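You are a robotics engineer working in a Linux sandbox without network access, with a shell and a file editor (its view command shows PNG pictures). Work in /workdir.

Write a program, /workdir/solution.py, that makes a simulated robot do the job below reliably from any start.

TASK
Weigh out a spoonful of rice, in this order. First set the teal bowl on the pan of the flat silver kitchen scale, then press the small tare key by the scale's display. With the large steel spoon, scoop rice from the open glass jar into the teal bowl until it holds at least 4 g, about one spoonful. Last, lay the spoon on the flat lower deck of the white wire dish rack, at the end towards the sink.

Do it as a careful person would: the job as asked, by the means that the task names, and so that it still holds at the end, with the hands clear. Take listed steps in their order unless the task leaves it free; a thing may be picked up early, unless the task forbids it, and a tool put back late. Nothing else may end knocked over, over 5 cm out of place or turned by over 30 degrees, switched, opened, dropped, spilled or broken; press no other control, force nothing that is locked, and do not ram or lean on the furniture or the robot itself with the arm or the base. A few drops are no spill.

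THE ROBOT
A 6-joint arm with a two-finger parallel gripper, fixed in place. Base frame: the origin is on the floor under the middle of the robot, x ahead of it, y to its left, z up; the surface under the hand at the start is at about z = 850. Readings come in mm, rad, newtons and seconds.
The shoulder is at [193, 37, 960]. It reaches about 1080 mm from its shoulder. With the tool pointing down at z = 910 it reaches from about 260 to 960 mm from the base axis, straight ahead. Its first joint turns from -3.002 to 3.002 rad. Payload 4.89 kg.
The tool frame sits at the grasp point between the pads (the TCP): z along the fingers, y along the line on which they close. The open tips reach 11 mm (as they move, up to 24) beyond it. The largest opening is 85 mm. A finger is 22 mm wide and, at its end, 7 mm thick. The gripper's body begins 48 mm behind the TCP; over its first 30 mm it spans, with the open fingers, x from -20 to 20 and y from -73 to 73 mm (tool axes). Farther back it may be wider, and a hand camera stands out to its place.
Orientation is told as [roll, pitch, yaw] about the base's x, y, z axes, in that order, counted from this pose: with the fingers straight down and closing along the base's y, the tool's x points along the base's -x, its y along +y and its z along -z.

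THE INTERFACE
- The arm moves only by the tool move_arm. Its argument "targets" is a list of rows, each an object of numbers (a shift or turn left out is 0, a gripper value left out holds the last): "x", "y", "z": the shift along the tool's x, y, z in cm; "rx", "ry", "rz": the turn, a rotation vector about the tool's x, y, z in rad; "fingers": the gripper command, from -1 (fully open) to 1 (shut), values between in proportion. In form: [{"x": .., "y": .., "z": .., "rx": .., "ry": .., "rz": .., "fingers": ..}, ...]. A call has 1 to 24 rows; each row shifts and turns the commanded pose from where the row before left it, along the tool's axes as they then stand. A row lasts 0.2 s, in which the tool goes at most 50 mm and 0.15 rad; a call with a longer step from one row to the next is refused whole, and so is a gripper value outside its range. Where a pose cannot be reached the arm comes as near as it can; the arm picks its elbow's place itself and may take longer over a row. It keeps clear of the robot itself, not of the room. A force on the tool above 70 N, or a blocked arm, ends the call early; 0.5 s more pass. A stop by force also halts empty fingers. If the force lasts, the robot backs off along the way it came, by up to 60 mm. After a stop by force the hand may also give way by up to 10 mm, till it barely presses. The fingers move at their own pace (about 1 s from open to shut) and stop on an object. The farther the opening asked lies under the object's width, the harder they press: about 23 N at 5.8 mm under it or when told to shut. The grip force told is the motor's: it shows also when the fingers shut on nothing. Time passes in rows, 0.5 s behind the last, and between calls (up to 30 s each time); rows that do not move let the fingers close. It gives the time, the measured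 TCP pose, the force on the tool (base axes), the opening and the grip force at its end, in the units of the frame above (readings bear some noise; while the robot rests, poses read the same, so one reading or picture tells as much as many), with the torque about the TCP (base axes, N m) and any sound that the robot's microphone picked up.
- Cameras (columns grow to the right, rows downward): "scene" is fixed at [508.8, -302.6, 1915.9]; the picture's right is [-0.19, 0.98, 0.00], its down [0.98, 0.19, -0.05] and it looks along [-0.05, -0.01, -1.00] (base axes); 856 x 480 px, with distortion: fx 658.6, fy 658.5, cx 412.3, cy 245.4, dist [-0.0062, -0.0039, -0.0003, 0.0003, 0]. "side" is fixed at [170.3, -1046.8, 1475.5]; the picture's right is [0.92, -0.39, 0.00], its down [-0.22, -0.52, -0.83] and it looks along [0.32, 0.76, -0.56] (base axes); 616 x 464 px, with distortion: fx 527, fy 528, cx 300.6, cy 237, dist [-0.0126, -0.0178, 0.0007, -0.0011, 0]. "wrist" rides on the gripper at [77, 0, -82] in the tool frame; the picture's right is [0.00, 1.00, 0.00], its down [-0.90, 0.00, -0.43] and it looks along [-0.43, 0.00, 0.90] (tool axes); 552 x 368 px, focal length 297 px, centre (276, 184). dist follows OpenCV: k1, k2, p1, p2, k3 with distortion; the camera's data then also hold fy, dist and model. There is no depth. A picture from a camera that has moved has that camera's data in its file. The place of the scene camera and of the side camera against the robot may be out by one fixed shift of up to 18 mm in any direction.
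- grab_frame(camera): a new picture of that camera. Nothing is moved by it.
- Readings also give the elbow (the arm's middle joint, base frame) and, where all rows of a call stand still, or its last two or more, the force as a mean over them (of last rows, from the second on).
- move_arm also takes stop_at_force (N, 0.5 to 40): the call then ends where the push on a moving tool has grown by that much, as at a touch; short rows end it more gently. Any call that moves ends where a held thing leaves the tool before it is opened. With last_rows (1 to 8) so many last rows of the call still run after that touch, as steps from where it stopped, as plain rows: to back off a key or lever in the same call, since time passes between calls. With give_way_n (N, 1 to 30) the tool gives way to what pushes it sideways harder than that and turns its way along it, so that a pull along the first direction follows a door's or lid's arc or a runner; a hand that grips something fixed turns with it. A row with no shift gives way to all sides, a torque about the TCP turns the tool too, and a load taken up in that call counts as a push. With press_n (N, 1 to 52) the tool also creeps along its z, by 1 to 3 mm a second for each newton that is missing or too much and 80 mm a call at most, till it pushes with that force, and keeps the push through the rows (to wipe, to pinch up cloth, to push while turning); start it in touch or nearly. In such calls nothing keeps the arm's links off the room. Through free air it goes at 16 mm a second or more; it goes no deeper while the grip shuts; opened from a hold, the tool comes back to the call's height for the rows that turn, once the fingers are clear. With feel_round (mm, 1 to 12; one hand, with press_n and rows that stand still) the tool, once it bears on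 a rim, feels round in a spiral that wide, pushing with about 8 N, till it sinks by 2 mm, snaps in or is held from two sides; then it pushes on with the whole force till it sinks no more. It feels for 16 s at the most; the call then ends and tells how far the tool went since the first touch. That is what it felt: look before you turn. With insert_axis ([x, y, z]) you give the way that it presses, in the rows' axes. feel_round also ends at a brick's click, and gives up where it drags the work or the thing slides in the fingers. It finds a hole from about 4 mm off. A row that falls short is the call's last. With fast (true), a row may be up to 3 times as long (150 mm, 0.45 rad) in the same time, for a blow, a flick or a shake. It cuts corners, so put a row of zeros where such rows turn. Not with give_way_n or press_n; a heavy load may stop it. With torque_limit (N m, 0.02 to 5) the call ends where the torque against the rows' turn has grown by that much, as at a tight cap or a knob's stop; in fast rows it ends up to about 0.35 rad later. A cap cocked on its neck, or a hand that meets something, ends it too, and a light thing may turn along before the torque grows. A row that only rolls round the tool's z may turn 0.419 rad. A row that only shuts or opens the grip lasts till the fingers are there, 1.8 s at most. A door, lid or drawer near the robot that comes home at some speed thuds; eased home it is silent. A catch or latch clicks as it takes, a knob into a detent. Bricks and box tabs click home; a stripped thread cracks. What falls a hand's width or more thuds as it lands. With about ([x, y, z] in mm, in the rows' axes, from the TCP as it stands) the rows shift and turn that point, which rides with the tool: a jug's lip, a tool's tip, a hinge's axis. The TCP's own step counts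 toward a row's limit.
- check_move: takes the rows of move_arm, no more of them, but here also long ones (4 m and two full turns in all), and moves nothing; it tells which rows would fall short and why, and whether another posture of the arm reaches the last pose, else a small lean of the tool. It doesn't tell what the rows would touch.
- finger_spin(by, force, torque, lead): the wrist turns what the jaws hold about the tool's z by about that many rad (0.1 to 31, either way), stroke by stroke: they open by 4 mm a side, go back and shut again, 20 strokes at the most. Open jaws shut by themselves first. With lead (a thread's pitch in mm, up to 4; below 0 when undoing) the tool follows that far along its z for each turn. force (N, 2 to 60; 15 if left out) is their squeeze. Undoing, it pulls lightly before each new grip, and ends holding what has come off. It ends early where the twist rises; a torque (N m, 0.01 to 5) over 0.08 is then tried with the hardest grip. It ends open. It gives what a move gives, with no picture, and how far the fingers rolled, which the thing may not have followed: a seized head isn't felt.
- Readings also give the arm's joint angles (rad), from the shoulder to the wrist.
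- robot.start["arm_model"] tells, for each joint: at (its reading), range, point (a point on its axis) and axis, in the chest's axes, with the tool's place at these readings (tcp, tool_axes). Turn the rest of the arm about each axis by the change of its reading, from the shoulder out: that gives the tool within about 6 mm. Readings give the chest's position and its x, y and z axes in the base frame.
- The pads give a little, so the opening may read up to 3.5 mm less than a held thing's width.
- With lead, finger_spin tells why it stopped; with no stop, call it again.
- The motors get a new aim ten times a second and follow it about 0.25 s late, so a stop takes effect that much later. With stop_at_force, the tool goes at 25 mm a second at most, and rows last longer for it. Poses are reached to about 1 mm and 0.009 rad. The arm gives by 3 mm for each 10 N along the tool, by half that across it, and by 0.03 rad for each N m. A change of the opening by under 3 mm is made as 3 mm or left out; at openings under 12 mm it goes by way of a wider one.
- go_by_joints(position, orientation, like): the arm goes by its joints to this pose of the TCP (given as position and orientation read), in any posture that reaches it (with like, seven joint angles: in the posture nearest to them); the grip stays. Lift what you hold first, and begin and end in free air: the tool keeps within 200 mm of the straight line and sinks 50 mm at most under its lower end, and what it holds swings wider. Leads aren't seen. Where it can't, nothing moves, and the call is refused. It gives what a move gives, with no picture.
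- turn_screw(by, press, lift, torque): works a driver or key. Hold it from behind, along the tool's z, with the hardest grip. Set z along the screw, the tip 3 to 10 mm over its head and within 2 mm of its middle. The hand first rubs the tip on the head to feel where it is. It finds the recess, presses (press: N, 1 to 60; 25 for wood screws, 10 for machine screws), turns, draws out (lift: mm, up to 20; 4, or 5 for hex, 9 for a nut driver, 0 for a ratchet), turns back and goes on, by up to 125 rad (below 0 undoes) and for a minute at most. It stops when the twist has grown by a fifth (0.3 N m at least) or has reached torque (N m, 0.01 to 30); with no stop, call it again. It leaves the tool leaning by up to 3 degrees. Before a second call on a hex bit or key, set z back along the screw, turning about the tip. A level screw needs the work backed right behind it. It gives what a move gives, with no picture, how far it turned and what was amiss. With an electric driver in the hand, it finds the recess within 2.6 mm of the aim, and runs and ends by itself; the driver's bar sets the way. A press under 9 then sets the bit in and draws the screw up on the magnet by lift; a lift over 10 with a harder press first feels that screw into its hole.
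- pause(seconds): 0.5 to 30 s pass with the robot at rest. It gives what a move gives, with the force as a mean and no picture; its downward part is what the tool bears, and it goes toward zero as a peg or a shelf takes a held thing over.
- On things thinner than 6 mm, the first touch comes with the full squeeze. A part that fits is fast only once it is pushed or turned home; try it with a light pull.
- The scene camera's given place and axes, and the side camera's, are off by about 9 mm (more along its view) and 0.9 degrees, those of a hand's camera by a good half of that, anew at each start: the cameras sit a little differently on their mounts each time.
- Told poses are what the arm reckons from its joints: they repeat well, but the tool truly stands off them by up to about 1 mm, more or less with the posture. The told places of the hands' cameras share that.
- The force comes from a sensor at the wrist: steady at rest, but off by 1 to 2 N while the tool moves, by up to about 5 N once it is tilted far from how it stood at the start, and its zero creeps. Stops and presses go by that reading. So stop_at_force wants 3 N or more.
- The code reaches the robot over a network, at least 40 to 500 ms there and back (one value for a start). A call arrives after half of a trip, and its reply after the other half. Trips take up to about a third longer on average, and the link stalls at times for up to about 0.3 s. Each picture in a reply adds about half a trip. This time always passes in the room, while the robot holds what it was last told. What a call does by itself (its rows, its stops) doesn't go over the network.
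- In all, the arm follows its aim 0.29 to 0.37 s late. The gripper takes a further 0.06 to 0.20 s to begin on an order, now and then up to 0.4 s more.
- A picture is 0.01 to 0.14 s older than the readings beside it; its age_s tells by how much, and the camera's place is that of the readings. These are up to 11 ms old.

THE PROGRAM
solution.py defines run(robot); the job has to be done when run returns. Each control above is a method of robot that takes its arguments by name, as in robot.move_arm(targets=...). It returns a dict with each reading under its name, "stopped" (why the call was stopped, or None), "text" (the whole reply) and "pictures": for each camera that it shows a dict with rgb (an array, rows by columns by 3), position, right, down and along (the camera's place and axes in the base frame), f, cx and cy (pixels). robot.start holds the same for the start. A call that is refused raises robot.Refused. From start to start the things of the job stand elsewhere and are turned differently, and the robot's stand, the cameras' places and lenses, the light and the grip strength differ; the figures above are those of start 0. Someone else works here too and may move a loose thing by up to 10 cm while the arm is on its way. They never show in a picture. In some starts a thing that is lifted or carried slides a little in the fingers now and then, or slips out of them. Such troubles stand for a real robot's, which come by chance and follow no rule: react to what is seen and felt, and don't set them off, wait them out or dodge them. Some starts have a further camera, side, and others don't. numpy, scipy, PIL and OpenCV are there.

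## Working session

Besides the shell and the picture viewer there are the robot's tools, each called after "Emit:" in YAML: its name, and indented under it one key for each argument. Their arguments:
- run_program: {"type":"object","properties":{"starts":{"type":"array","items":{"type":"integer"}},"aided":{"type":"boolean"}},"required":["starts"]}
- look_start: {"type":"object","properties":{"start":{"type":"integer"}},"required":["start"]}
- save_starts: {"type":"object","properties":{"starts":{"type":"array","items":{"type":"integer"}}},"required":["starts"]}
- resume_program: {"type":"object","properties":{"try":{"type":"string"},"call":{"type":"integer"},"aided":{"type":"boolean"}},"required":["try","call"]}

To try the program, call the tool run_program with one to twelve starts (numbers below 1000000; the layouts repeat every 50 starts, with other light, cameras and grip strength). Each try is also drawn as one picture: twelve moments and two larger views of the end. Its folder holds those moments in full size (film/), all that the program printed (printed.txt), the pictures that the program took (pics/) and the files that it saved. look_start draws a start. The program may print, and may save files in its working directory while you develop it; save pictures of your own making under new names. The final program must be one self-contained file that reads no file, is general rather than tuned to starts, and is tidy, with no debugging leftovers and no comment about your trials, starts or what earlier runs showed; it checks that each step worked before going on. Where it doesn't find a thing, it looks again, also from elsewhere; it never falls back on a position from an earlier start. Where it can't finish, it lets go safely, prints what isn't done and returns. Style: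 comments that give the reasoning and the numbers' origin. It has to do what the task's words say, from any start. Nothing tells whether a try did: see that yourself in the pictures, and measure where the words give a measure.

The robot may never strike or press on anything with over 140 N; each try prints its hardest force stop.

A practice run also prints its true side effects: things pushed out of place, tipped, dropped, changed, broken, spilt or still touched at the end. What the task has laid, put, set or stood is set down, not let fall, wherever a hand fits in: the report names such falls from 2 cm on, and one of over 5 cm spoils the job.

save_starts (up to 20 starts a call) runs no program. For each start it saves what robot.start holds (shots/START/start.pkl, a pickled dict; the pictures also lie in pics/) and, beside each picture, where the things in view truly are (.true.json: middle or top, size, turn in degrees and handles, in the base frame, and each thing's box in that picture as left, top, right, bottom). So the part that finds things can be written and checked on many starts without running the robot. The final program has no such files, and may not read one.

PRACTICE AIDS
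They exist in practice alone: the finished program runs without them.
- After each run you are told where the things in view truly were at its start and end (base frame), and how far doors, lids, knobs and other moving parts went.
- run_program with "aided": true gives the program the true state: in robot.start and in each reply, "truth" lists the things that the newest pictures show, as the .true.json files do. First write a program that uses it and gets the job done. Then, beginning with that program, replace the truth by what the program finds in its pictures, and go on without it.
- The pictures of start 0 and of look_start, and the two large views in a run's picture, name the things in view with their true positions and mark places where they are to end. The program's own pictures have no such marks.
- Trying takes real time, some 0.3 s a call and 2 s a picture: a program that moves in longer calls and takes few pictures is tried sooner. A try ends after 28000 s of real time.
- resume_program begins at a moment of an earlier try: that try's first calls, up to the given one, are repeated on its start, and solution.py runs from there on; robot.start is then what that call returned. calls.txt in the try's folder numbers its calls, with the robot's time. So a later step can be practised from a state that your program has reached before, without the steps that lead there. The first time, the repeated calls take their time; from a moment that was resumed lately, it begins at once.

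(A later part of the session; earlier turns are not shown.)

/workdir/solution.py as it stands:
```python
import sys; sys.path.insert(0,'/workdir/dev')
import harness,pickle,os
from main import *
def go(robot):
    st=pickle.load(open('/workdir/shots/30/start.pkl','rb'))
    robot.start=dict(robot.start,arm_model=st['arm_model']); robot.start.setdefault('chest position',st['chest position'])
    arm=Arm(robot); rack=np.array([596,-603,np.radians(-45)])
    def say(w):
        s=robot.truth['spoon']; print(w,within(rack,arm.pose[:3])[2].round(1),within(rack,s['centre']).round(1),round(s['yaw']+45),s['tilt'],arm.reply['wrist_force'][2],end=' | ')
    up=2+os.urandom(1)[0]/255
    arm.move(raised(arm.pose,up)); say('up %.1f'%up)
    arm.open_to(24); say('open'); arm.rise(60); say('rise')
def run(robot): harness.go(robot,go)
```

```bash
cd /workdir/dev; cp main.py /workdir/solution.py; wc -l src/*.py; cat src/a_head.py src/b_arm.py
```

```text
  165 src/a_head.py
   97 src/b_arm.py
  351 src/c_eye.py
   22 src/c_stub.py
  587 src/d_job.py
 1222 total
"""Weigh out a spoonful of rice: bowl on the scale, tare, scoop, spoon into the dish rack.

Everything is found with the wrist camera, whose true seat is worked out first from a few
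overlapping pictures. Lengths are in mm and angles in rad. A pose is the six numbers of the
robot's readings: x, y, z, roll, pitch, yaw.
"""
import copy
import itertools
from collections import namedtuple

import cv2
import numpy as np
from scipy.optimize import least_squares, minimize
from scipy.spatial.transform import Rotation

UP = np.array([0.0, 0.0, 1.0])
COUNTER = 850.0                         # height of the worktop, from the robot's description

# The hand. The camera's seat is from the description; the rest was felt or taken from pictures.
FINGERS_DOWN = np.diag([-1.0, 1.0, -1.0])           # the tool's axes at roll = pitch = yaw = 0
CAMERA_AT = np.array([76.9, 0.0, -81.6])
CAMERA_AXES = np.array([(0, 1, 0), (-0.9026, 0, -0.4305), (-0.4305, 0, 0.9026)]).T    # right, down, along
TIP = 24.2                              # reach of the nearly shut finger tips beyond the TCP
HEEL = np.array([-11.0, 0.0, TIP])      # the tips' corner that is lowest when the hand leans back
PAD = np.array([0.0, 0.0, 16.0])        # where a firm grip holds the handle, well up the pads

# Sizes of the things, measured in pictures. Places on the scale count from the middle of its
# pan and places on the rack from the middle of the lower deck's end by the sink; in both, x runs
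# towards the wall and y along the worktop towards the sink.
PAN_HEIGHT = 18.0
SCALE_BOX = np.array([[(-128, 93), (-86, 86), (0, PAN_HEIGHT)]])
KEY_AT, KEY_HEIGHT = (-104.0, -55.0), 21.0
DISPLAY_AT = (-104.0, 0.0)
BOWL_RADIUS, BOWL_HEIGHT = 67.5, 59.0
JAR_RADIUS, JAR_HEIGHT = 45.0, 148.0
SPOON_HALF = 94.5                       # the spoon's own frame: x from its middle to its lip, z up
LIP = np.array([SPOON_HALF, 0.0, 6.0])
DECK_HEIGHT = 51.0
RACK_FROM_SCALE = (295.0, 248.0)        # only where to look for the rack first
COUNTER_EDGE = -450.0                   # the worktop's front edge, in the rack's frame

# What the arm has to keep clear of, in the rack's frame: x, y and z ranges (z over the worktop).
FURNITURE = np.array([
    [(-152, -135), (-322, 118), (0, 154)],          # the rack's front side
    [(-152, 205), (106, 118), (0, 154)],            # its side towards the sink
    [(-150, 205), (-322, -99), (0, 277)],           # its upper tier
    [(66, 205), (-70, 92), (0, 147)],               # its cutlery cups
    [(-110, 260), (230, 502), (0, 260)],            # tap and bottle
    [(-145, 300), (-1500, 502), (620, 1500)],       # wall cupboards with their handles
    [(-700, 300), (500, 600), (-850, 1500)],        # the wall at the worktop's end
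], float)

# A grip on the spoon: how far the hand leans back from the lip, and where along the spoon it holds.
# On the bare worktop only the tips' last 2 mm meet the thin handle, which is too little to carry it
# by. So it is slid till the handle juts over the worktop's edge, and gripped firmly there.
Grip = namedtuple('Grip', 'lean along firm')
SCOOPING_GRIP = Grip(1.0, -64.0, True)  # keeps the hand out of the jar's way
RACK_GRIP = Grip(0.1, -64.0, True)      # the narrow rack wants the hand upright
SLIDING_GRIPS = [Grip(lean, along, False) for lean in (0.3, 0.55, 0, 0.9, -0.3) for along in (-40, -15, -64, 15)]
# The fingers' way (inland, height) from and to that place; it keeps the spoon over the worktop. The
# way down is an arc about the lip, so that a spoon which hangs in the fingers is pushed level, unjammed.
LIFTING = [(80, 30), (80, 190)]
LAYING = [(130, 190), (130, 150), (95, 133), (60, 102), (35, 61), (25, 30), (0, 22), (0, 1)]

# A stop of the spoon's lip, counted from a vessel's axis and the worktop; the dip is in degrees.
Lip = namedtuple('Lip', 'ahead height dip left', defaults=[0])
BESIDE_JAR = (45, 195, 60, -85)         # the camera sees all of the jar's ring, and the spoon clear of it
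# The jar is 84 mm wide inside and filled to 80; from 100 to 118 it narrows to a neck of 64. The
# spoon goes in steeply, crosses to the far wall, and rises as flat as the near rim lets it.
INTO_JAR = [(5, 170, 70), (5, 85, 70)]
THROUGH_RICE = [(14, 70, 62), (30, 62, 59), (37, 68, 54), (37, 82, 49)]
OUT_OF_JAR = [(35, 96, 44), (27, 108, 42), (24, 120, 36), (23, 132, 27), (23, 146, 14), (23, 160, 3), (23, 195, 3)]
# Pouring keeps the fingers 165 high, over the jar beside the scale, and the lip well inside the bowl.
POURING = [(12, 195, 3), (12, 152, 12), (12, 117, 25), (8, 83, 40), (0, 55, 58), (-5, 50, 80), (-5, 50, 95)]

GRAMS_WANTED = 5                        # the display rounds, so 4 might be only 3.5 g


class Stuck(Exception):
    """A step can't be done."""


# ---------------------------------------------------------------- geometry

def turned(roll=0.0, pitch=0.0, yaw=0.0):
    return Rotation.from_euler('xyz', [roll, pitch, yaw]).as_matrix()


def towards(heading):
    return np.array([np.cos(heading), np.sin(heading), 0.0])


def wrapped(angle):
    return (angle + np.pi) % (2 * np.pi) - np.pi


def flat_distance(a, b):
    return float(np.hypot(a[0] - b[0], a[1] - b[1]))


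def apart(a, b):
    """How far two places are apart; a turn counts by what it does 80 mm from the middle."""
    return flat_distance(a, b) + 80 * abs(wrapped(a[2] - b[2]))


def at(place, x=0.0, y=0.0, height=0.0):
    """The point that lies at x, y in the frame of a place (x, y, heading), over the worktop."""
    return np.array([place[0], place[1], COUNTER + height]) + turned(yaw=place[2]) @ [x, y, 0.0]


def within(place, points):
    """The reverse of at()."""
    return (np.asarray(points) - at(place)) @ turned(yaw=place[2])


def axes_of(pose):
    return turned(*pose[3:]) @ FINGERS_DOWN


def pose_with(axes, tool_point, world_point):
    """The pose with these tool axes that brings a point riding with the tool to a given place."""
    angles = Rotation.from_matrix(axes @ FINGERS_DOWN).as_euler('xyz')
    return np.r_[world_point - axes @ tool_point, angles]


def raised(pose, by):
    return np.r_[pose[:3] + by * UP, pose[3:]]


def backed(pose, by):
    return np.r_[pose[:3] - by * axes_of(pose)[:, 2], pose[3:]]


def rolled_over(pose):
    return pose_with(axes_of(pose) @ turned(yaw=np.pi), np.zeros(3), pose[:3])


def viewing(target, distance, yaw, pitch=0.35):
    """The pose that puts the target in the middle of the picture; pitch 0.44 looks straight down."""
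    return pose_with(turned(0, pitch, yaw) @ FINGERS_DOWN, CAMERA_AT + distance * CAMERA_AXES[:, 2], target)


def seat_of(grip):
    """The held spoon's origin and axes in the tool's frame."""
    axes = turned(pitch=-grip.lean) @ np.diag([1.0, -1.0, -1.0])
    return (PAD if grip.firm else HEEL) - grip.along * axes[:, 0], axes


def spoon_pose(grip, point, goal, heading, dip=0.0, roll=0.0):
    """The pose that brings a point of the held spoon to the goal, at this heading and dip."""
    origin, axes = seat_of(grip)
    return pose_with(turned(roll, dip, heading) @ axes.T, origin + axes @ point, goal)


def lying_pose(grip, place, height=0.0, dip=0.0, roll=0.0, swing=0.0):
    """The pose for this grip on a spoon that lies at a place, or is raised and turned at the fingers."""
    return spoon_pose(grip, (grip.along, 0, 0), at(place, grip.along, 0, height), place[2] + swing, dip, roll)


def between(a, b, step, turn):
    """Evenly spaced poses after a, up to b."""
    angle = np.linalg.norm(b[3:] - a[3:])
    count = max(1, int(np.ceil(max(np.linalg.norm(b[:3] - a[:3]) / step, angle / turn))))
    return [a + (b - a) * (i + 1) / count for i in range(count)]


# ---------------------------------------------------------------- the arm

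class Arm:
    """Moves the hand through poses, and knows where its links stand for a pose."""

    def __init__(self, robot):
        self.robot = robot
        self.shoulder = np.add(robot.start['chest position'], robot.start['arm_model']['point'][0])
        self.note(robot.start)

    def note(self, reply):
        self.reply = reply
        self.opening = reply['opening']
        self.pose = self.unwound(np.r_[reply['position'], reply['orientation']])
        return reply

    def posture(self, pose):
        """The links' places and the angles that have limits. Lengths are those of arm_model."""
        axes = axes_of(pose)
        wrist = pose[:3] - 242 * axes[:, 2]
        span = wrist - self.shoulder
        bearing = np.arctan2(span[1], span[0]) - np.arcsin(min(1, 134 / np.hypot(*span[:2])))
        ahead, left = towards(bearing), towards(bearing + np.pi / 2)
        link = np.cross(axes[:, 2], left)
        link /= max(np.linalg.norm(link), 1e-6)
        knuckle = wrist - 100 * link
        forearm_end = knuckle - 127 * left
        out, high = (forearm_end - self.shoulder) @ ahead, forearm_end[2] - self.shoulder[2]
        reach = np.hypot(out, high)
        rise = np.arctan2(high, out) + np.arccos(
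            np.clip((425 ** 2 + reach ** 2 - 392 ** 2) / (2 * 425 * reach), -1, 1))
        elbow = self.shoulder + 425 * (np.cos(rise) * ahead + np.sin(rise) * UP) + 7 * left
        twist = np.arctan2(axes[:, 0] @ np.cross(link, axes[:, 2]), -axes[:, 0] @ link)
        # Neither stretched nor folded, the last joint off its stop (3.05), and the hand neither in line
        # with the wrist nor bent back against the forearm (check_move allows that up to -0.935).
        easy = 210 < reach < 790 and out > 60 and abs(twist) < 3.0 and -0.93 < axes[:, 2] @ left < 0.985
        links = [(wrist, knuckle, 50), (knuckle + 20 * left, forearm_end - 22 * left, 50),
                 (forearm_end, elbow, 60)]
        return bearing - twist, easy, links

    def unwound(self, pose):
        """The same pose with the yaw that the last joint reaches without passing its stop."""
        yaw = self.posture(pose)[0]
        return np.r_[pose[:5], yaw + wrapped(pose[5] - yaw)]

    def balls(self, pose, opening):
        """Balls (x, y, z, radius) that cover the hand and arm, the 8 of the fingers first. The fingers'
        sizes are from the description; the other parts' and the links' radii are from pictures."""
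        axes = axes_of(pose)
        half = opening / 2
        rods = [((0, s * (half + 3), 13), (0, s * (half + 8), -20), 11) for s in (-1, 1)]
        rods += [((0, s * (half + 14), -28), (0, s * (46 + half / 3), -68), 19) for s in (-1, 1)]
        rods += [((0, -22, -85), (0, 22, -85), 24), ((0, 0, -125), (0, 0, -175), 41),       # body
                 ((0, 0, -200), (0, 0, -265), 41), ((81, 0, -100), (81, 0, -100), 22),      # camera
                 ((70, 0, -108), (40, 0, -125), 8)]
        rods += [((-47, -14, z), (-47, 14, z), 12) for z in (-96, -116)]                    # box
        rods = [(pose[:3] + axes @ a, pose[:3] + axes @ b, r) for a, b, r in rods]
        rods += self.posture(pose)[2]
        counts = [4] * (len(rods) - 2) + [7, 14]
        return np.vstack([np.linspace(np.r_[a, r], np.r_[b, r], n) for (a, b, r), n in zip(rods, counts)])

    def move(self, *poses, step=45.0, turn=0.13, **options):
        """Go through the poses, by at most step and turn a row. False if it stopped or fell short."""
        way = [self.pose]
        for pose in poses:
            way += between(way[-1], self.unwound(pose), step, turn)
        rows = []
        for a, b in zip(way, way[1:]):
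            axes = axes_of(a)
            shift = axes.T @ (b[:3] - a[:3]) / 10
            spin = Rotation.from_matrix(axes.T @ axes_of(b)).as_rotvec()
            rows.append(dict(zip(('x', 'y', 'z', 'rx', 'ry', 'rz'), map(float, np.r_[shift, spin]))))
        for first in range(0, len(rows), 24):
            if self.note(self.robot.move_arm(targets=rows[first:first + 24], **options))['stopped']:
                return False
        return np.linalg.norm(self.pose[:3] - way[-1][:3]) < 10

    def touch(self, pose, force=4.0, step=2.0):
        """Creep towards the pose. True if something was touched on the way."""
        return not self.move(pose, step=step, stop_at_force=force)

    def rise(self, by=np.inf, step=15.0):
        """Straight up, to 240 at the most: that is over the jar and keeps the wrist under the cupboards."""
        self.move(raised(self.pose, np.clip(COUNTER + 240 - self.pose[2], 0, by)), step=step)

    def roll_over(self):
        """Half a turn about the fingers, in the direction that the last joint has room for."""
        by = -np.copysign(np.pi, self.reply['joint angles'][-1])
        self.note(self.robot.move_arm(targets=[{'rz': by / 16}] * 16))

    def open_to(self, width):
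        self.note(self.robot.move_arm(targets=[{'fingers': 1 - 2 * width / 85}]))

    def shut(self):
        self.open_to(0)
```

```bash
cd /workdir/dev; cat src/d_job.py | head -c 29000
```

```text
# ---------------------------------------------------------------- the job

class Job:
    """The steps of the task. Each looks afresh before it touches a thing, since things may be moved."""

    def __init__(self, robot):
        self.robot, self.arm = robot, Arm(robot)
        self.mount, self.view = np.zeros(6), None
        self.scale = Thing('scale', SCALE, 0.3, turns=True)
        self.bowl = Thing('teal bowl', BOWL, 0.25, heights=(0.0, PAN_HEIGHT))
        self.jar = Thing('jar', JAR, 0.25)
        self.lid = Thing('lid', LID, 0.5)
        self.spoon = Thing('spoon', SPOON, 0.3, turns=True, juts=True)
        self.rack = None
        self.held = None                # the bowl or the spoon
        self.dropped = False            # whether anything has slipped out of the fingers
        self.bowl_seat = None           # the held bowl's foot and axes, in the tool's frame
        self.taken = self.grip = None   # the grip on the spoon: as it was taken, and as last seen

    # ---- keeping clear

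    def load_balls(self, pose, droop):
        """Balls that cover what the hand holds; the spoon also as it would hang if it drooped."""
        if self.held is self.spoon:
            balls = np.array([(x, 0, 3, 7) for x in range(-88, 40, 21)] + [(58, 0, 4, 18), (77, 0, 4, 18)])
            seats = [seat_of(self.grip._replace(lean=self.grip.lean + more)) for more in (0, droop)]
        else:
            balls = np.array([(*(r * towards(a))[:2], z, 12) for a in np.arange(12) * np.pi / 6
                              for r, z in ((57, 49), (48, 28), (28, 11))])
            seats = [self.bowl_seat]
        return np.vstack([np.c_[pose[:3] + (origin + balls[:, :3] @ axes.T) @ axes_of(pose).T, balls[:, 3]]
                          for origin, axes in seats])

    def gaps(self, balls, ignore=None):
        """Each ball's distance from the furniture and from the things that stand about."""
        gap = np.inf
        for place, boxes in ((self.rack, FURNITURE), (self.scale.place, SCALE_BOX)):
            points = within(place, balls[:, :3])[:, None]
            outside = np.maximum(0, np.maximum(boxes[..., 0] - points, points - boxes[..., 1]))
            gap = np.minimum(gap, np.linalg.norm(outside, axis=2).min(axis=1))
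        for thing, radius, height in ((self.jar, JAR_RADIUS, JAR_HEIGHT), (self.lid, 39, 15),
                                      (self.bowl, BOWL_RADIUS, BOWL_HEIGHT + PAN_HEIGHT)):
            if thing.place is not None and thing not in (ignore, self.held):
                beside = np.hypot(*(balls[:, :2] - thing.place[:2]).T) - radius
                over = balls[:, 2] - COUNTER - height
                gap = np.minimum(gap, np.hypot(np.maximum(beside, 0), np.maximum(over, 0)))
        return gap - balls[:, 3]

    def room(self, poses, opening=None, ignore=None, load=False, droop=0.0):
        """The least room that the arm has at these poses; below 0 also where it can't stand so."""
        least = np.inf
        for pose in poses:
            if not self.arm.posture(pose)[1]:
                return -100.0
            balls = self.arm.balls(pose, self.arm.opening if opening is None else opening)
            x, _, z = within(self.rack, balls[8:, :3]).T                        # fingers may touch the worktop
            over_counter = (np.hypot(np.maximum(COUNTER_EDGE - x, 0), np.maximum(z, 0)) - balls[8:, 3]).min()
            if load and self.held:
                balls = np.vstack([balls, self.load_balls(pose, droop)])
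            least = min(least, over_counter + 10, self.gaps(balls, ignore).min())
        return least

    def best_way(self, ways, wanted, droop=0.0):
        """The first of these ways that leaves the room wanted, or as much as its ends allow; else
        the roomiest. None if all are blocked."""
        start, options = self.arm.pose, []
        for way in ways:
            way = [self.arm.unwound(pose) for pose in way]
            enough = min(wanted, self.room([start, way[-1]], load=True, droop=droop) - 1)
            poses = [p for a, b in zip([start] + way, way) for p in between(a, b, 25, 0.15)]
            room = self.room(poses, load=True, droop=droop)
            if room >= max(enough, -99):
                return way
            options.append((room, way))
        room, way = max(options, key=lambda option: option[0])
        return way if room > 0 else None

    def travel(self, goal, **pace):
        """Go to a pose in free air by the lowest way that leaves room; where the hand can't turn on
        the way, it does so upright at either end. False if a load was lost."""
        ends = [[raised(pose, max(0.0, COUNTER + height - pose[2])) for pose in (self.arm.pose, goal)]
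                for height in (0, 150, 200, 240, 280, 330)]
        detours = ([a, np.r_[spot[:3], 0, 0, a[5]], np.r_[spot[:3], 0, 0, b[5]], b, goal]
                   for a, b in ends for spot in (a, b))
        way = self.best_way(([a, b, goal] for a, b in ends), 30, droop=0.15) or self.best_way(detours, 30, droop=0.15)
        if way is None:
            raise Stuck('there is no free way for the arm')
        if self.arm.move(*way, **pace):
            return True
        if self.held and not self.holding():
            return False
        raise Stuck('the arm was stopped on its way')

    def holding(self):
        """Whether something is still between the shut fingers: rim and handle keep them 4 mm apart."""
        if self.held and self.arm.opening < 1.5:
            print('The %s slipped out with the hand %d mm high.' % (self.held.name, self.arm.pose[2] - COUNTER))
            self.held, self.dropped = None, True
        return self.held is not None

    # ---- finding things

    def look(self):
        self.view = View(self.robot.grab_frame(camera='wrist')['pictures']['wrist'], self.arm.opening, self.mount)
        return self.view

    def look_at(self, target, distance=380.0, yaw=0.0, pitch=0.35):
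        self.travel(viewing(target, distance, self.rack[2] + yaw, pitch))
        return self.look()

    def sees(self, thing):
        """Whether the last picture shows the thing near its last place, which is then corrected."""
        return thing.spot(self.view, self.rack, reach=120)

    def search(self, thing):
        """Look for a thing over its last place, then all along the worktop."""
        targets = [(at(self.rack, -330, y), yaw) for y, yaw in (
            (200, 0.0), (-20, 0.0), (-220, 0.0), (360, 0.0), (-80, 1.2), (200, 1.2), (60, -1.2))]
        if thing.place is not None:     # aiming past it keeps the fingers out of the line of sight
            targets.insert(0, (at(thing.place) + 40 * towards(self.rack[2]), 0.0))
        for target, yaw in targets:
            pose = viewing(target, 420 if self.held else 380, self.rack[2] + yaw)
            if self.room([pose], load=True) > 10:
                self.travel(pose)
                if thing.spot(self.look(), self.rack):
                    return
        raise Stuck('the %s is nowhere in sight' % thing.name)

    def survey(self):
        """Find the scale, calibrate the camera from views around it, then find the rest."""
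        arm = self.arm
        arm.open_to(85)
        # So close to its base and so high, the hand is clear of the room whichever way it faces.
        first = np.arctan2(arm.pose[1], arm.pose[0])
        for bearing in first + np.array([0, -0.5, -1.0, 0.5, 1.0]):
            arm.move(np.r_[420 * towards(bearing) + (COUNTER + 340) * UP, 0, -0.05, bearing])
            if self.scale.spot(self.look(), slack=3):
                break
        else:
            raise Stuck('the scale is nowhere in sight')
        scale = self.scale.place
        self.rack = np.r_[at(scale, *RACK_FROM_SCALE)[:2], scale[2]]
        # Quarter turns of the hand either way tell a shift of the camera from a tilt.
        views = [self.look_at(at(scale, x, y), 380, yaw, pitch) for x, y, yaw, pitch in (
            (-40, 100, -1.4, 0.0), (-30, 30, 0, 0.35), (-40, 200, 1.4, 0.1), (-30, 290, 0, 0.35))]
        rack_views = [self.look_at(at(self.rack, -50, y, 70), 430, 0, -0.3) for y in (-60, 60)]
        self.mount = calibrated(views + rack_views)
        for view in views + rack_views:
            view.remount(self.mount)
        for y in (-160, 160, None):
            trials = grid(*(around(*axis) for axis in zip(self.rack, (140, 140, 0.12), (3, 3, 0.02))))
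            rack, _, score = fit(rack_views[-2:], RACK, trials, (3, 3, 0.02, 0, 0), 1.5)
            if score > 0.2:
                break
            if y is None:
                raise Stuck('the dish rack is nowhere in sight')
            rack_views.append(self.look_at(at(self.rack, -50, y, 70), 430, 0, -0.3))
        self.rack = np.array(rack[:3], float)
        for thing, order in ((self.scale, (1, 0)), (self.jar, (2, 0, 3, 1)), (self.spoon, (3, 2))):
            if not any(thing.spot(views[k], self.rack) for k in order):
                self.search(thing)
        self.lid.spot(rack_views[1], self.rack)

    def close_in(self, thing, pose_for, hover):
        """Hover by a thing till a fresh picture shows it where it was thought to be, then give the
        pose for it. None if it has gone or can't be reached."""
        for _ in range(4):
            before, pose = thing.place, pose_for(thing.place)
            if pose is None or not self.travel(hover(pose), step=30 if self.held else 45):
                return None
            self.look()
            if not self.sees(thing):
                return None
            if apart(thing.place, before) < 6:
                return pose_for(thing.place)
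        return None

    def unmoved(self, thing):
        """A last look before the fingers shut."""
        before = thing.place
        self.look()
        return self.sees(thing) and apart(thing.place, before) < 7

    # ---- the bowl

    def pinch_pose(self, foot):
        """Pinching the bowl's wall, from the side away from the sink or the nearest that has room.
        The wall flares by 0.3 rad and is 63 mm from the bowl's axis at 53 mm height; the pads lie
        flat on it, so the bowl hangs level."""
        options = []
        for swing in (0, 0.5, -0.5, 1.0, -1.0, 1.5, -1.5, 2.0, -2.0):
            yaw = self.rack[2] + swing
            pose = pose_with(turned(0.3, 0, yaw) @ FINGERS_DOWN, np.zeros(3),
                             foot + 63 * towards(yaw - np.pi / 2) + 53 * UP)
            options.append((min(25, self.room([pose, backed(pose, 70)], 42, self.bowl)), pose))
        room, pose = max(options, key=lambda option: option[0])
        return pose if room > 3 else None

    def bowl_foot(self, place):
        """The middle of the bowl's foot, on the scale or on the worktop."""
        low, high = SCALE_BOX[0].T
        middle = within(self.scale.place, at(place, height=1))
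        return at(place, height=PAN_HEIGHT * np.all((low < middle) & (middle < high)))

    def bowl_on_pan(self):
        """Within 25 mm of the middle the foot is all on the pan, and the rim leaves the key free."""
        return flat_distance(self.bowl.place, self.scale.place) < 25

    def take_bowl(self):
        """Come along the wall with 18 mm of play on either side, and stop at any touch."""
        arm = self.arm
        arm.open_to(42)
        pose = self.close_in(self.bowl, lambda place: self.pinch_pose(self.bowl_foot(place)),
                             lambda pose: backed(pose, 70))
        if pose is None:
            return False
        arm.move(backed(pose, 45))
        if not arm.touch(pose, 5, 5) and self.unmoved(self.bowl):
            arm.shut()
            self.held = self.bowl
            axes = axes_of(arm.pose)
            self.bowl_seat = axes.T @ (self.bowl_foot(self.bowl.place) - arm.pose[:3]), axes.T
            if self.holding() and arm.move(raised(arm.pose, 30), step=15) and self.holding():
                return True
            self.held = None
            arm.open_to(42)
        arm.move(backed(arm.pose, 80), step=20)
        return False

    def put_bowl(self, foot):
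        """Lower the bowl till it stands, and let go. It may have sunk a few mm in the fingers."""
        arm = self.arm
        origin, axes = self.bowl_seat
        tool = axes_of(arm.pose)
        down = pose_with(Rotation.align_vectors([UP], [tool @ axes[:, 2]])[0].as_matrix() @ tool, origin, foot)
        if self.travel(raised(down, 40), step=30) and arm.move(raised(down, 18), step=12):
            arm.touch(raised(down, -10))
            self.bowl.place = np.r_[foot[:2], 0]
        self.held = None
        arm.open_to(36)
        arm.move(backed(arm.pose, 70), step=20)

    def set_bowl(self):
        """Take and put the bowl till a picture shows it on the pan."""

        def on_pan(place):
            return self.pinch_pose(at(place, height=PAN_HEIGHT))

        def hover(pose):                # from a little short of the pan, the display is in view too
            return raised(pose, 50) - np.r_[55 * towards(self.rack[2]), 0, 0, 0]

        for _ in range(7):
            if self.holding():
                if self.close_in(self.scale, on_pan, hover) is not None:
                    self.put_bowl(at(self.scale.place, height=PAN_HEIGHT))
                elif self.holding():
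                    self.search(self.scale)
                continue
            self.search(self.bowl)
            self.sees(self.scale)
            if self.bowl_on_pan():
                return
            self.take_bowl()
        raise Stuck('the bowl would not get onto the pan')

    # ---- the scale

    def read_scale(self):
        """Read the display; a held spoon is kept pointing along the worktop, beside the display."""
        for swing in (0, 0.3, -0.3, None, 0, 0.3):
            if swing is None:
                self.search(self.scale)
                continue
            if self.held:
                self.look_at(at(self.scale.place, -45, -15, PAN_HEIGHT), 340, np.pi / 2 + swing, 0.45)
            else:
                self.look_at(at(self.scale.place, -90, 0, PAN_HEIGHT), 230, swing, 0.2)
            grams = read_display(self.view, self.scale.place) if self.sees(self.scale) else None
            if grams is not None:
                return grams
        raise Stuck("the scale's display can't be read")

    def tare(self):
        """Press with the shut finger tips, harder each time up to a key's 40 N, till the display shows 0."""
        arm = self.arm
        arm.shut()

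        def on_key(place):
            return pose_with(turned(yaw=place[2]) @ FINGERS_DOWN, TIP * UP, at(place, *KEY_AT, KEY_HEIGHT))

        if self.read_scale() == 0:
            raise Stuck("the scale doesn't show the bowl's weight")
        for force in (8, 12, 20, 30, 40):
            pose = self.close_in(self.scale, on_key, lambda pose: raised(pose, 70))
            if pose is not None:
                arm.move(raised(pose, 8), step=20)
                arm.touch(raised(pose, -4 - 0.3 * force), force, 1)     # the arm gives 0.3 mm a newton
                arm.move(raised(pose, 70), step=20)
            if self.read_scale() == 0:
                return
        raise Stuck("the scale won't go to zero")

    # ---- the spoon

    def handle_pose(self, place, grip):
        """The pose that brings the fingers round the lying spoon for this grip, and the room that it
        leaves. For any firm grip the hand comes leaning, since only then it sees the whole spoon."""
        if grip.firm:
            poses = [lying_pose(SCOOPING_GRIP, place), lying_pose(RACK_GRIP, place)]
        else:                           # a little askew where that keeps the last joint off its stop
            poses = [max((lying_pose(grip, place, swing=swing) for swing in (0, 0.15, -0.15)),
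                         key=lambda pose: self.arm.posture(pose)[1])]
        # The open fingers, 22 by 44 mm, have to pass the worktop's edge or else stand on the worktop.
        corners = [at(place, grip.along + x, y) for x in (-11, 11) for y in (-22, 22)]
        inside = within(self.rack, corners)[:, 0] - COUNTER_EDGE
        if inside.max() > -3 if grip.firm else inside.mean() < 15:
            return poses[0], -100.0
        return poses[0], self.room([raised(pose, height) for pose in poses for height in (0, 40, 80)], 26)

    def take_spoon(self, grip):
        """Grip the 12 mm wide handle by its edges and lift it a little. False if it didn't come along."""
        arm = self.arm

        def on_handle(place):
            pose, room = self.handle_pose(place, grip)
            return pose if room > 5 else None

        arm.open_to(26)
        pose = self.close_in(self.spoon, on_handle, lambda pose: raised(pose, 50))
        if pose is None:
            return False
        arm.move(raised(pose, 22 if grip.firm else 10), step=15)
        if grip.firm:
            there = not arm.touch(pose, 4, 4)
        else:                           # the tips feel for the worktop and shut just over it
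            there = (arm.touch(raised(pose, -6), 4, 1.5) and abs(arm.pose[2] - pose[2]) < 3
                     and arm.move(raised(arm.pose, 0.3)))
        if there and self.unmoved(self.spoon):
            if grip.firm:
                arm.move(lying_pose(grip, self.spoon.place), turn=0.1)
            arm.shut()
            self.held, self.taken, self.grip = self.spoon, grip, grip
            if self.holding() and arm.move(raised(arm.pose, 30 if grip.firm else 3), step=10) and self.holding():
                return True
            self.held = None
            arm.open_to(26)
        arm.rise(50)
        return False

    def grip_seen(self):
        """Whether the last picture shows how the spoon sits in the fingers; the grip is corrected."""
        grip = find_in_hand(self.view, self.grip) if self.holding() else None
        self.grip = grip or self.grip
        return grip is not None

    def held_with(self, grip):
        """Whether the spoon was taken with this grip and, when last seen, still sat much that way.
        With more droop the hand has no room by the jar, and with more slide the pads near the handle's end."""
        return (self.holding() and self.taken == grip and -0.15 < self.grip.lean - grip.lean < 0.24
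                and abs(self.grip.along - grip.along) < 10)

    def seated(self):
        """Shut fingers also hold a spoon that has swung down; only a picture tells."""
        self.look()
        return self.grip_seen() and self.held_with(self.taken)

    def release_spoon(self, place):
        """Let go, or leave a spoon that has already left the fingers."""
        if self.holding():
            self.held, self.spoon.place = None, place
            self.arm.open_to(24)
        self.arm.rise(60)

    def edge_place(self):
        """Where the spoon can lie with 8 mm between the open fingers and the worktop's edge. It
        points askew, so that the leaning hand passes the robot's own shoulder."""
        options = []
        for y, askew in itertools.product((280, 250, 310, 220, 190), (-0.5, -0.35, -0.65)):
            heading = self.rack[2] + askew
            corner = np.r_[at(self.rack, COUNTER_EDGE - 8, y)[:2], heading]
            place = np.r_[at(corner, -SCOOPING_GRIP.along - 11, -22)[:2], heading]
            beside = self.gaps(np.array([(*at(place, x), 25) for x in (0, 70, 150)])).min()
            options.append((min(self.handle_pose(place, SCOOPING_GRIP)[1], beside, 12), place))
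        room, place = max(options, key=lambda option: option[0])
        if room < 8:
            raise Stuck("there is no room for the spoon at the worktop's edge")
        return place

    def edge_poses(self, grip, way):
        place = self.edge_place()
        return [lying_pose(grip, np.r_[at(place, inland)[:2], place[2]], height) for inland, height in way]

    def lift_spoon(self):
        return all(self.travel(pose, step=30) for pose in self.edge_poses(self.taken, LIFTING))

    def slide_spoon(self, place):
        """Skim the spoon to a place, turning it where its middle is well inside the worktop."""
        here, ways = self.spoon.place, []
        y = within(self.rack, at(place))[1]
        for x, along in itertools.product((-390, -415, -360), (0, 60, -60)):
            middle = at(self.rack, x, y + along)[:2]
            turn = (self.arm.unwound(lying_pose(self.grip, np.r_[middle, place[2]])) - self.arm.pose)[5]
            stops = [np.r_[middle, place[2] - share * turn] for share in np.linspace(0.9, 0, 10)]
            ways += [[lying_pose(self.grip, stop, 3) for stop in first + stops + [place]]
                     for first in ([], [np.r_[here[:2], stops[0][2]]])]
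        way = self.best_way(ways, 8)
        if self.arm.move(*way, step=20) if way else self.travel(lying_pose(self.grip, place, 20), step=30):
            self.arm.move(lying_pose(self.grip, place, 0.7), step=10)
        self.release_spoon(place)

    def lay_spoon(self, place, hover, *way):
        """Set the firmly held spoon down and let go."""
        if self.travel(hover, step=30) and not self.arm.move(*way, step=5, stop_at_force=15) and self.holding():
            raise Stuck('something is in the way under the spoon')
        self.release_spoon(place)

    def lay_on_edge(self):
        place = self.edge_place()
        if self.grip.firm:              # the worktop itself pushes a drooping spoon back up, with about 4 N
            grip = Grip(min(self.grip.lean, self.taken.lean), min(self.grip.along, self.taken.along), True)
            self.lay_spoon(place, *self.edge_poses(SCOOPING_GRIP, LAYING[:-2]), *self.edge_poses(grip, LAYING[-2:]))
        else:
            self.slide_spoon(place)

    def turn_spoon_over(self):
        """A spoon that fell on its face is lifted, rolled over with the hand, and laid down again."""
        self.spoon.parts = SPOON_FACE_DOWN
        taken = self.take_spoon(SCOOPING_GRIP)
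        self.spoon.parts = SPOON
        if taken and self.lift_spoon():
            self.arm.roll_over()
            # Pushed level by more than a radian, the handle ends 6 mm lower on the pads.
            way = [raised(rolled_over(pose), 6) for pose in self.edge_poses(SCOOPING_GRIP, LAYING)]
            self.lay_spoon(self.edge_place(), *way)
            self.arm.rise(90)
            self.arm.roll_over()

    def spoon_face_down(self):
        place = self.spoon.place
        view = self.look_at(at(place, 30, 25), 240, place[2] - self.rack[2] + np.pi / 2, -0.3)
        return face_down(view.without_floor(self.rack), place)

    def hold_spoon(self, grip):
        """Get the spoon into the fingers with this firm grip, from wherever it is."""
        for _ in range(10):
            if self.holding():
                self.lay_on_edge()
            self.look()
            if not self.sees(self.spoon):
                self.search(self.spoon)
                self.sees(self.jar)
            if self.handle_pose(self.spoon.place, grip)[1] <= 5:
                self.take_spoon(max(SLIDING_GRIPS, key=lambda g: min(18, self.handle_pose(self.spoon.place, g)[1])))
            elif self.dropped and grip == SCOOPING_GRIP and self.spoon_face_down():
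                self.turn_spoon_over()
            elif self.take_spoon(grip) and self.lift_spoon() and self.seated():
                return
        raise Stuck('the spoon would not stay in the fingers')

    # ---- the rice

    def lip_poses(self, vessel, heading, way):
        frame = np.r_[vessel.place[:2], heading]
        return [spoon_pose(self.grip, LIP, at(frame, lip.ahead, lip.left, lip.height), heading, np.radians(lip.dip))
                for lip in itertools.starmap(Lip, way)]

    def come_by(self, vessel, first, way, **pace):
        """Hold the spoon by a vessel till a fresh picture shows both as they were thought to be. Gives
        the heading for the way on: away from the sink, or the nearest that has room. None if the
        spoon has to be taken anew."""
        for _ in range(5):
            room, heading = max(((min(12, self.room(self.lip_poses(vessel, h, [first] + way), ignore=vessel)), h)
                                 for h in self.rack[2] - np.pi / 2 + np.array([0, 0.3, -0.3, 0.6, -0.6, 0.9, 1.2])),
                                key=lambda option: option[0])
            if room < 3:
                if self.held_with(SCOOPING_GRIP):
                    raise Stuck('there is no room for the hand by the %s' % vessel.name)
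                break
            place, lean = vessel.place, self.grip.lean
            if not self.travel(self.lip_poses(vessel, heading, [first])[0], **pace):
                return None
            self.look()
            seated = self.grip_seen() and abs(self.grip.lean - lean) < 0.04     # 6 mm at the lip
            if not self.sees(vessel):
                self.search(vessel)
            elif seated and apart(vessel.place, place) < 6:
                return heading
            if not self.holding():
                return None
        self.lay_on_edge()
        return None

    def scoop(self):
        """Bring up a spoonful. False if that has to be begun anew."""
        arm = self.arm
        way = INTO_JAR + THROUGH_RICE + OUT_OF_JAR
        heading = self.come_by(self.jar, BESIDE_JAR, way, step=30)
        if heading is None or not self.held_with(SCOOPING_GRIP):
            return False
        poses = self.lip_poses(self.jar, heading, way)
        # Grains that jam give short peaks of 8 N and more, so only a harder push counts as a hit.
        if (arm.move(poses[0], step=15) and not arm.touch(poses[1], 5, 5)
                and arm.move(*poses[2:-1], step=5, turn=0.05, stop_at_force=20) and arm.move(poses[-1], step=10)):
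            return self.holding()
        if self.holding():              # it met the glass: back to the jar's middle and straight up
            origin, axes = seat_of(self.grip)
            lip = arm.pose[:3] + axes_of(arm.pose) @ (origin + axes @ LIP)
            ahead, _, dip = INTO_JAR[0]
            arm.move(*self.lip_poses(self.jar, heading, [(ahead, max(lip[2] - COUNTER, 90), dip), INTO_JAR[0]]),
                     step=6, turn=0.06)
        return False

    def pour(self):
        """Carry the rice level and slowly, then tip the spoon past upright so that the grains slide off."""
        heading = self.come_by(self.bowl, POURING[0], POURING, step=15, turn=0.05)
        if heading is not None:
            poses = self.lip_poses(self.bowl, heading, POURING)
            if self.arm.move(*poses, step=12, turn=0.08):
                self.arm.move(raised(poses[-1], 100), step=25)

    def fill_bowl(self):
        """The jar's neck keeps the spoon so steep that it brings up only 1 to 2 g at a time."""
        for _ in range(16):
            if not self.held_with(SCOOPING_GRIP):
                self.hold_spoon(SCOOPING_GRIP)
            if self.scoop():
                self.pour()
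                if not self.bowl_on_pan():
                    if self.holding():
                        self.lay_on_edge()
                    self.set_bowl()
                grams = self.read_scale()
                print('The scale shows %d g.' % grams)
                if grams >= GRAMS_WANTED:
                    return
        raise Stuck('too little rice came up')

    # ---- putting away

    def rack_spoon(self):
        """The spoon goes across the wires, so that it can't slip between them. At the release its bowl
        rests on the deck and the finger tips are 4 mm over it. The hand is rolled away from the upper
        tier just so far that fingers and forearm both have 15 mm of room."""
        place = np.r_[at(self.rack, 0, 3)[:2], self.rack[2] - 1.1]
        down = lying_pose(RACK_GRIP, place, DECK_HEIGHT + 19, dip=0.115, roll=0.42)
        if self.room([raised(down, height) for height in (0, 40, 80, 150)], 24) < 5:
            raise Stuck('there is no room for the hand in the rack')
        for _ in range(3):
            self.hold_spoon(RACK_GRIP)
            if self.travel(raised(down, 150), step=30) and self.seated():
                self.lay_spoon(place, self.arm.pose, raised(down, -2), down)    # easing off, so it won't spring
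                there = handle_on_deck(self.look(), place)
                self.arm.rise(step=20)
                if there:
                    return
        raise Stuck('the spoon would not get into the rack')

    def let_go(self):
        """Put down what the hand holds, on the worktop if it can, else on whatever is below."""
        arm = self.arm
        try:
            if self.holding() and self.held is self.spoon:
                self.lay_on_edge()
            elif self.held:
                self.put_bowl(self.bowl_foot(self.bowl.place))
        except (Stuck, self.robot.Refused):
            arm.touch(raised(arm.pose, COUNTER - arm.pose[2]), 4, 5)
            self.held = None
            arm.open_to(30)
        arm.rise()


def run(robot):
    job = Job(robot)
    steps = [('looking round', job.survey), ('setting the bowl on the scale', job.set_bowl),
     
```

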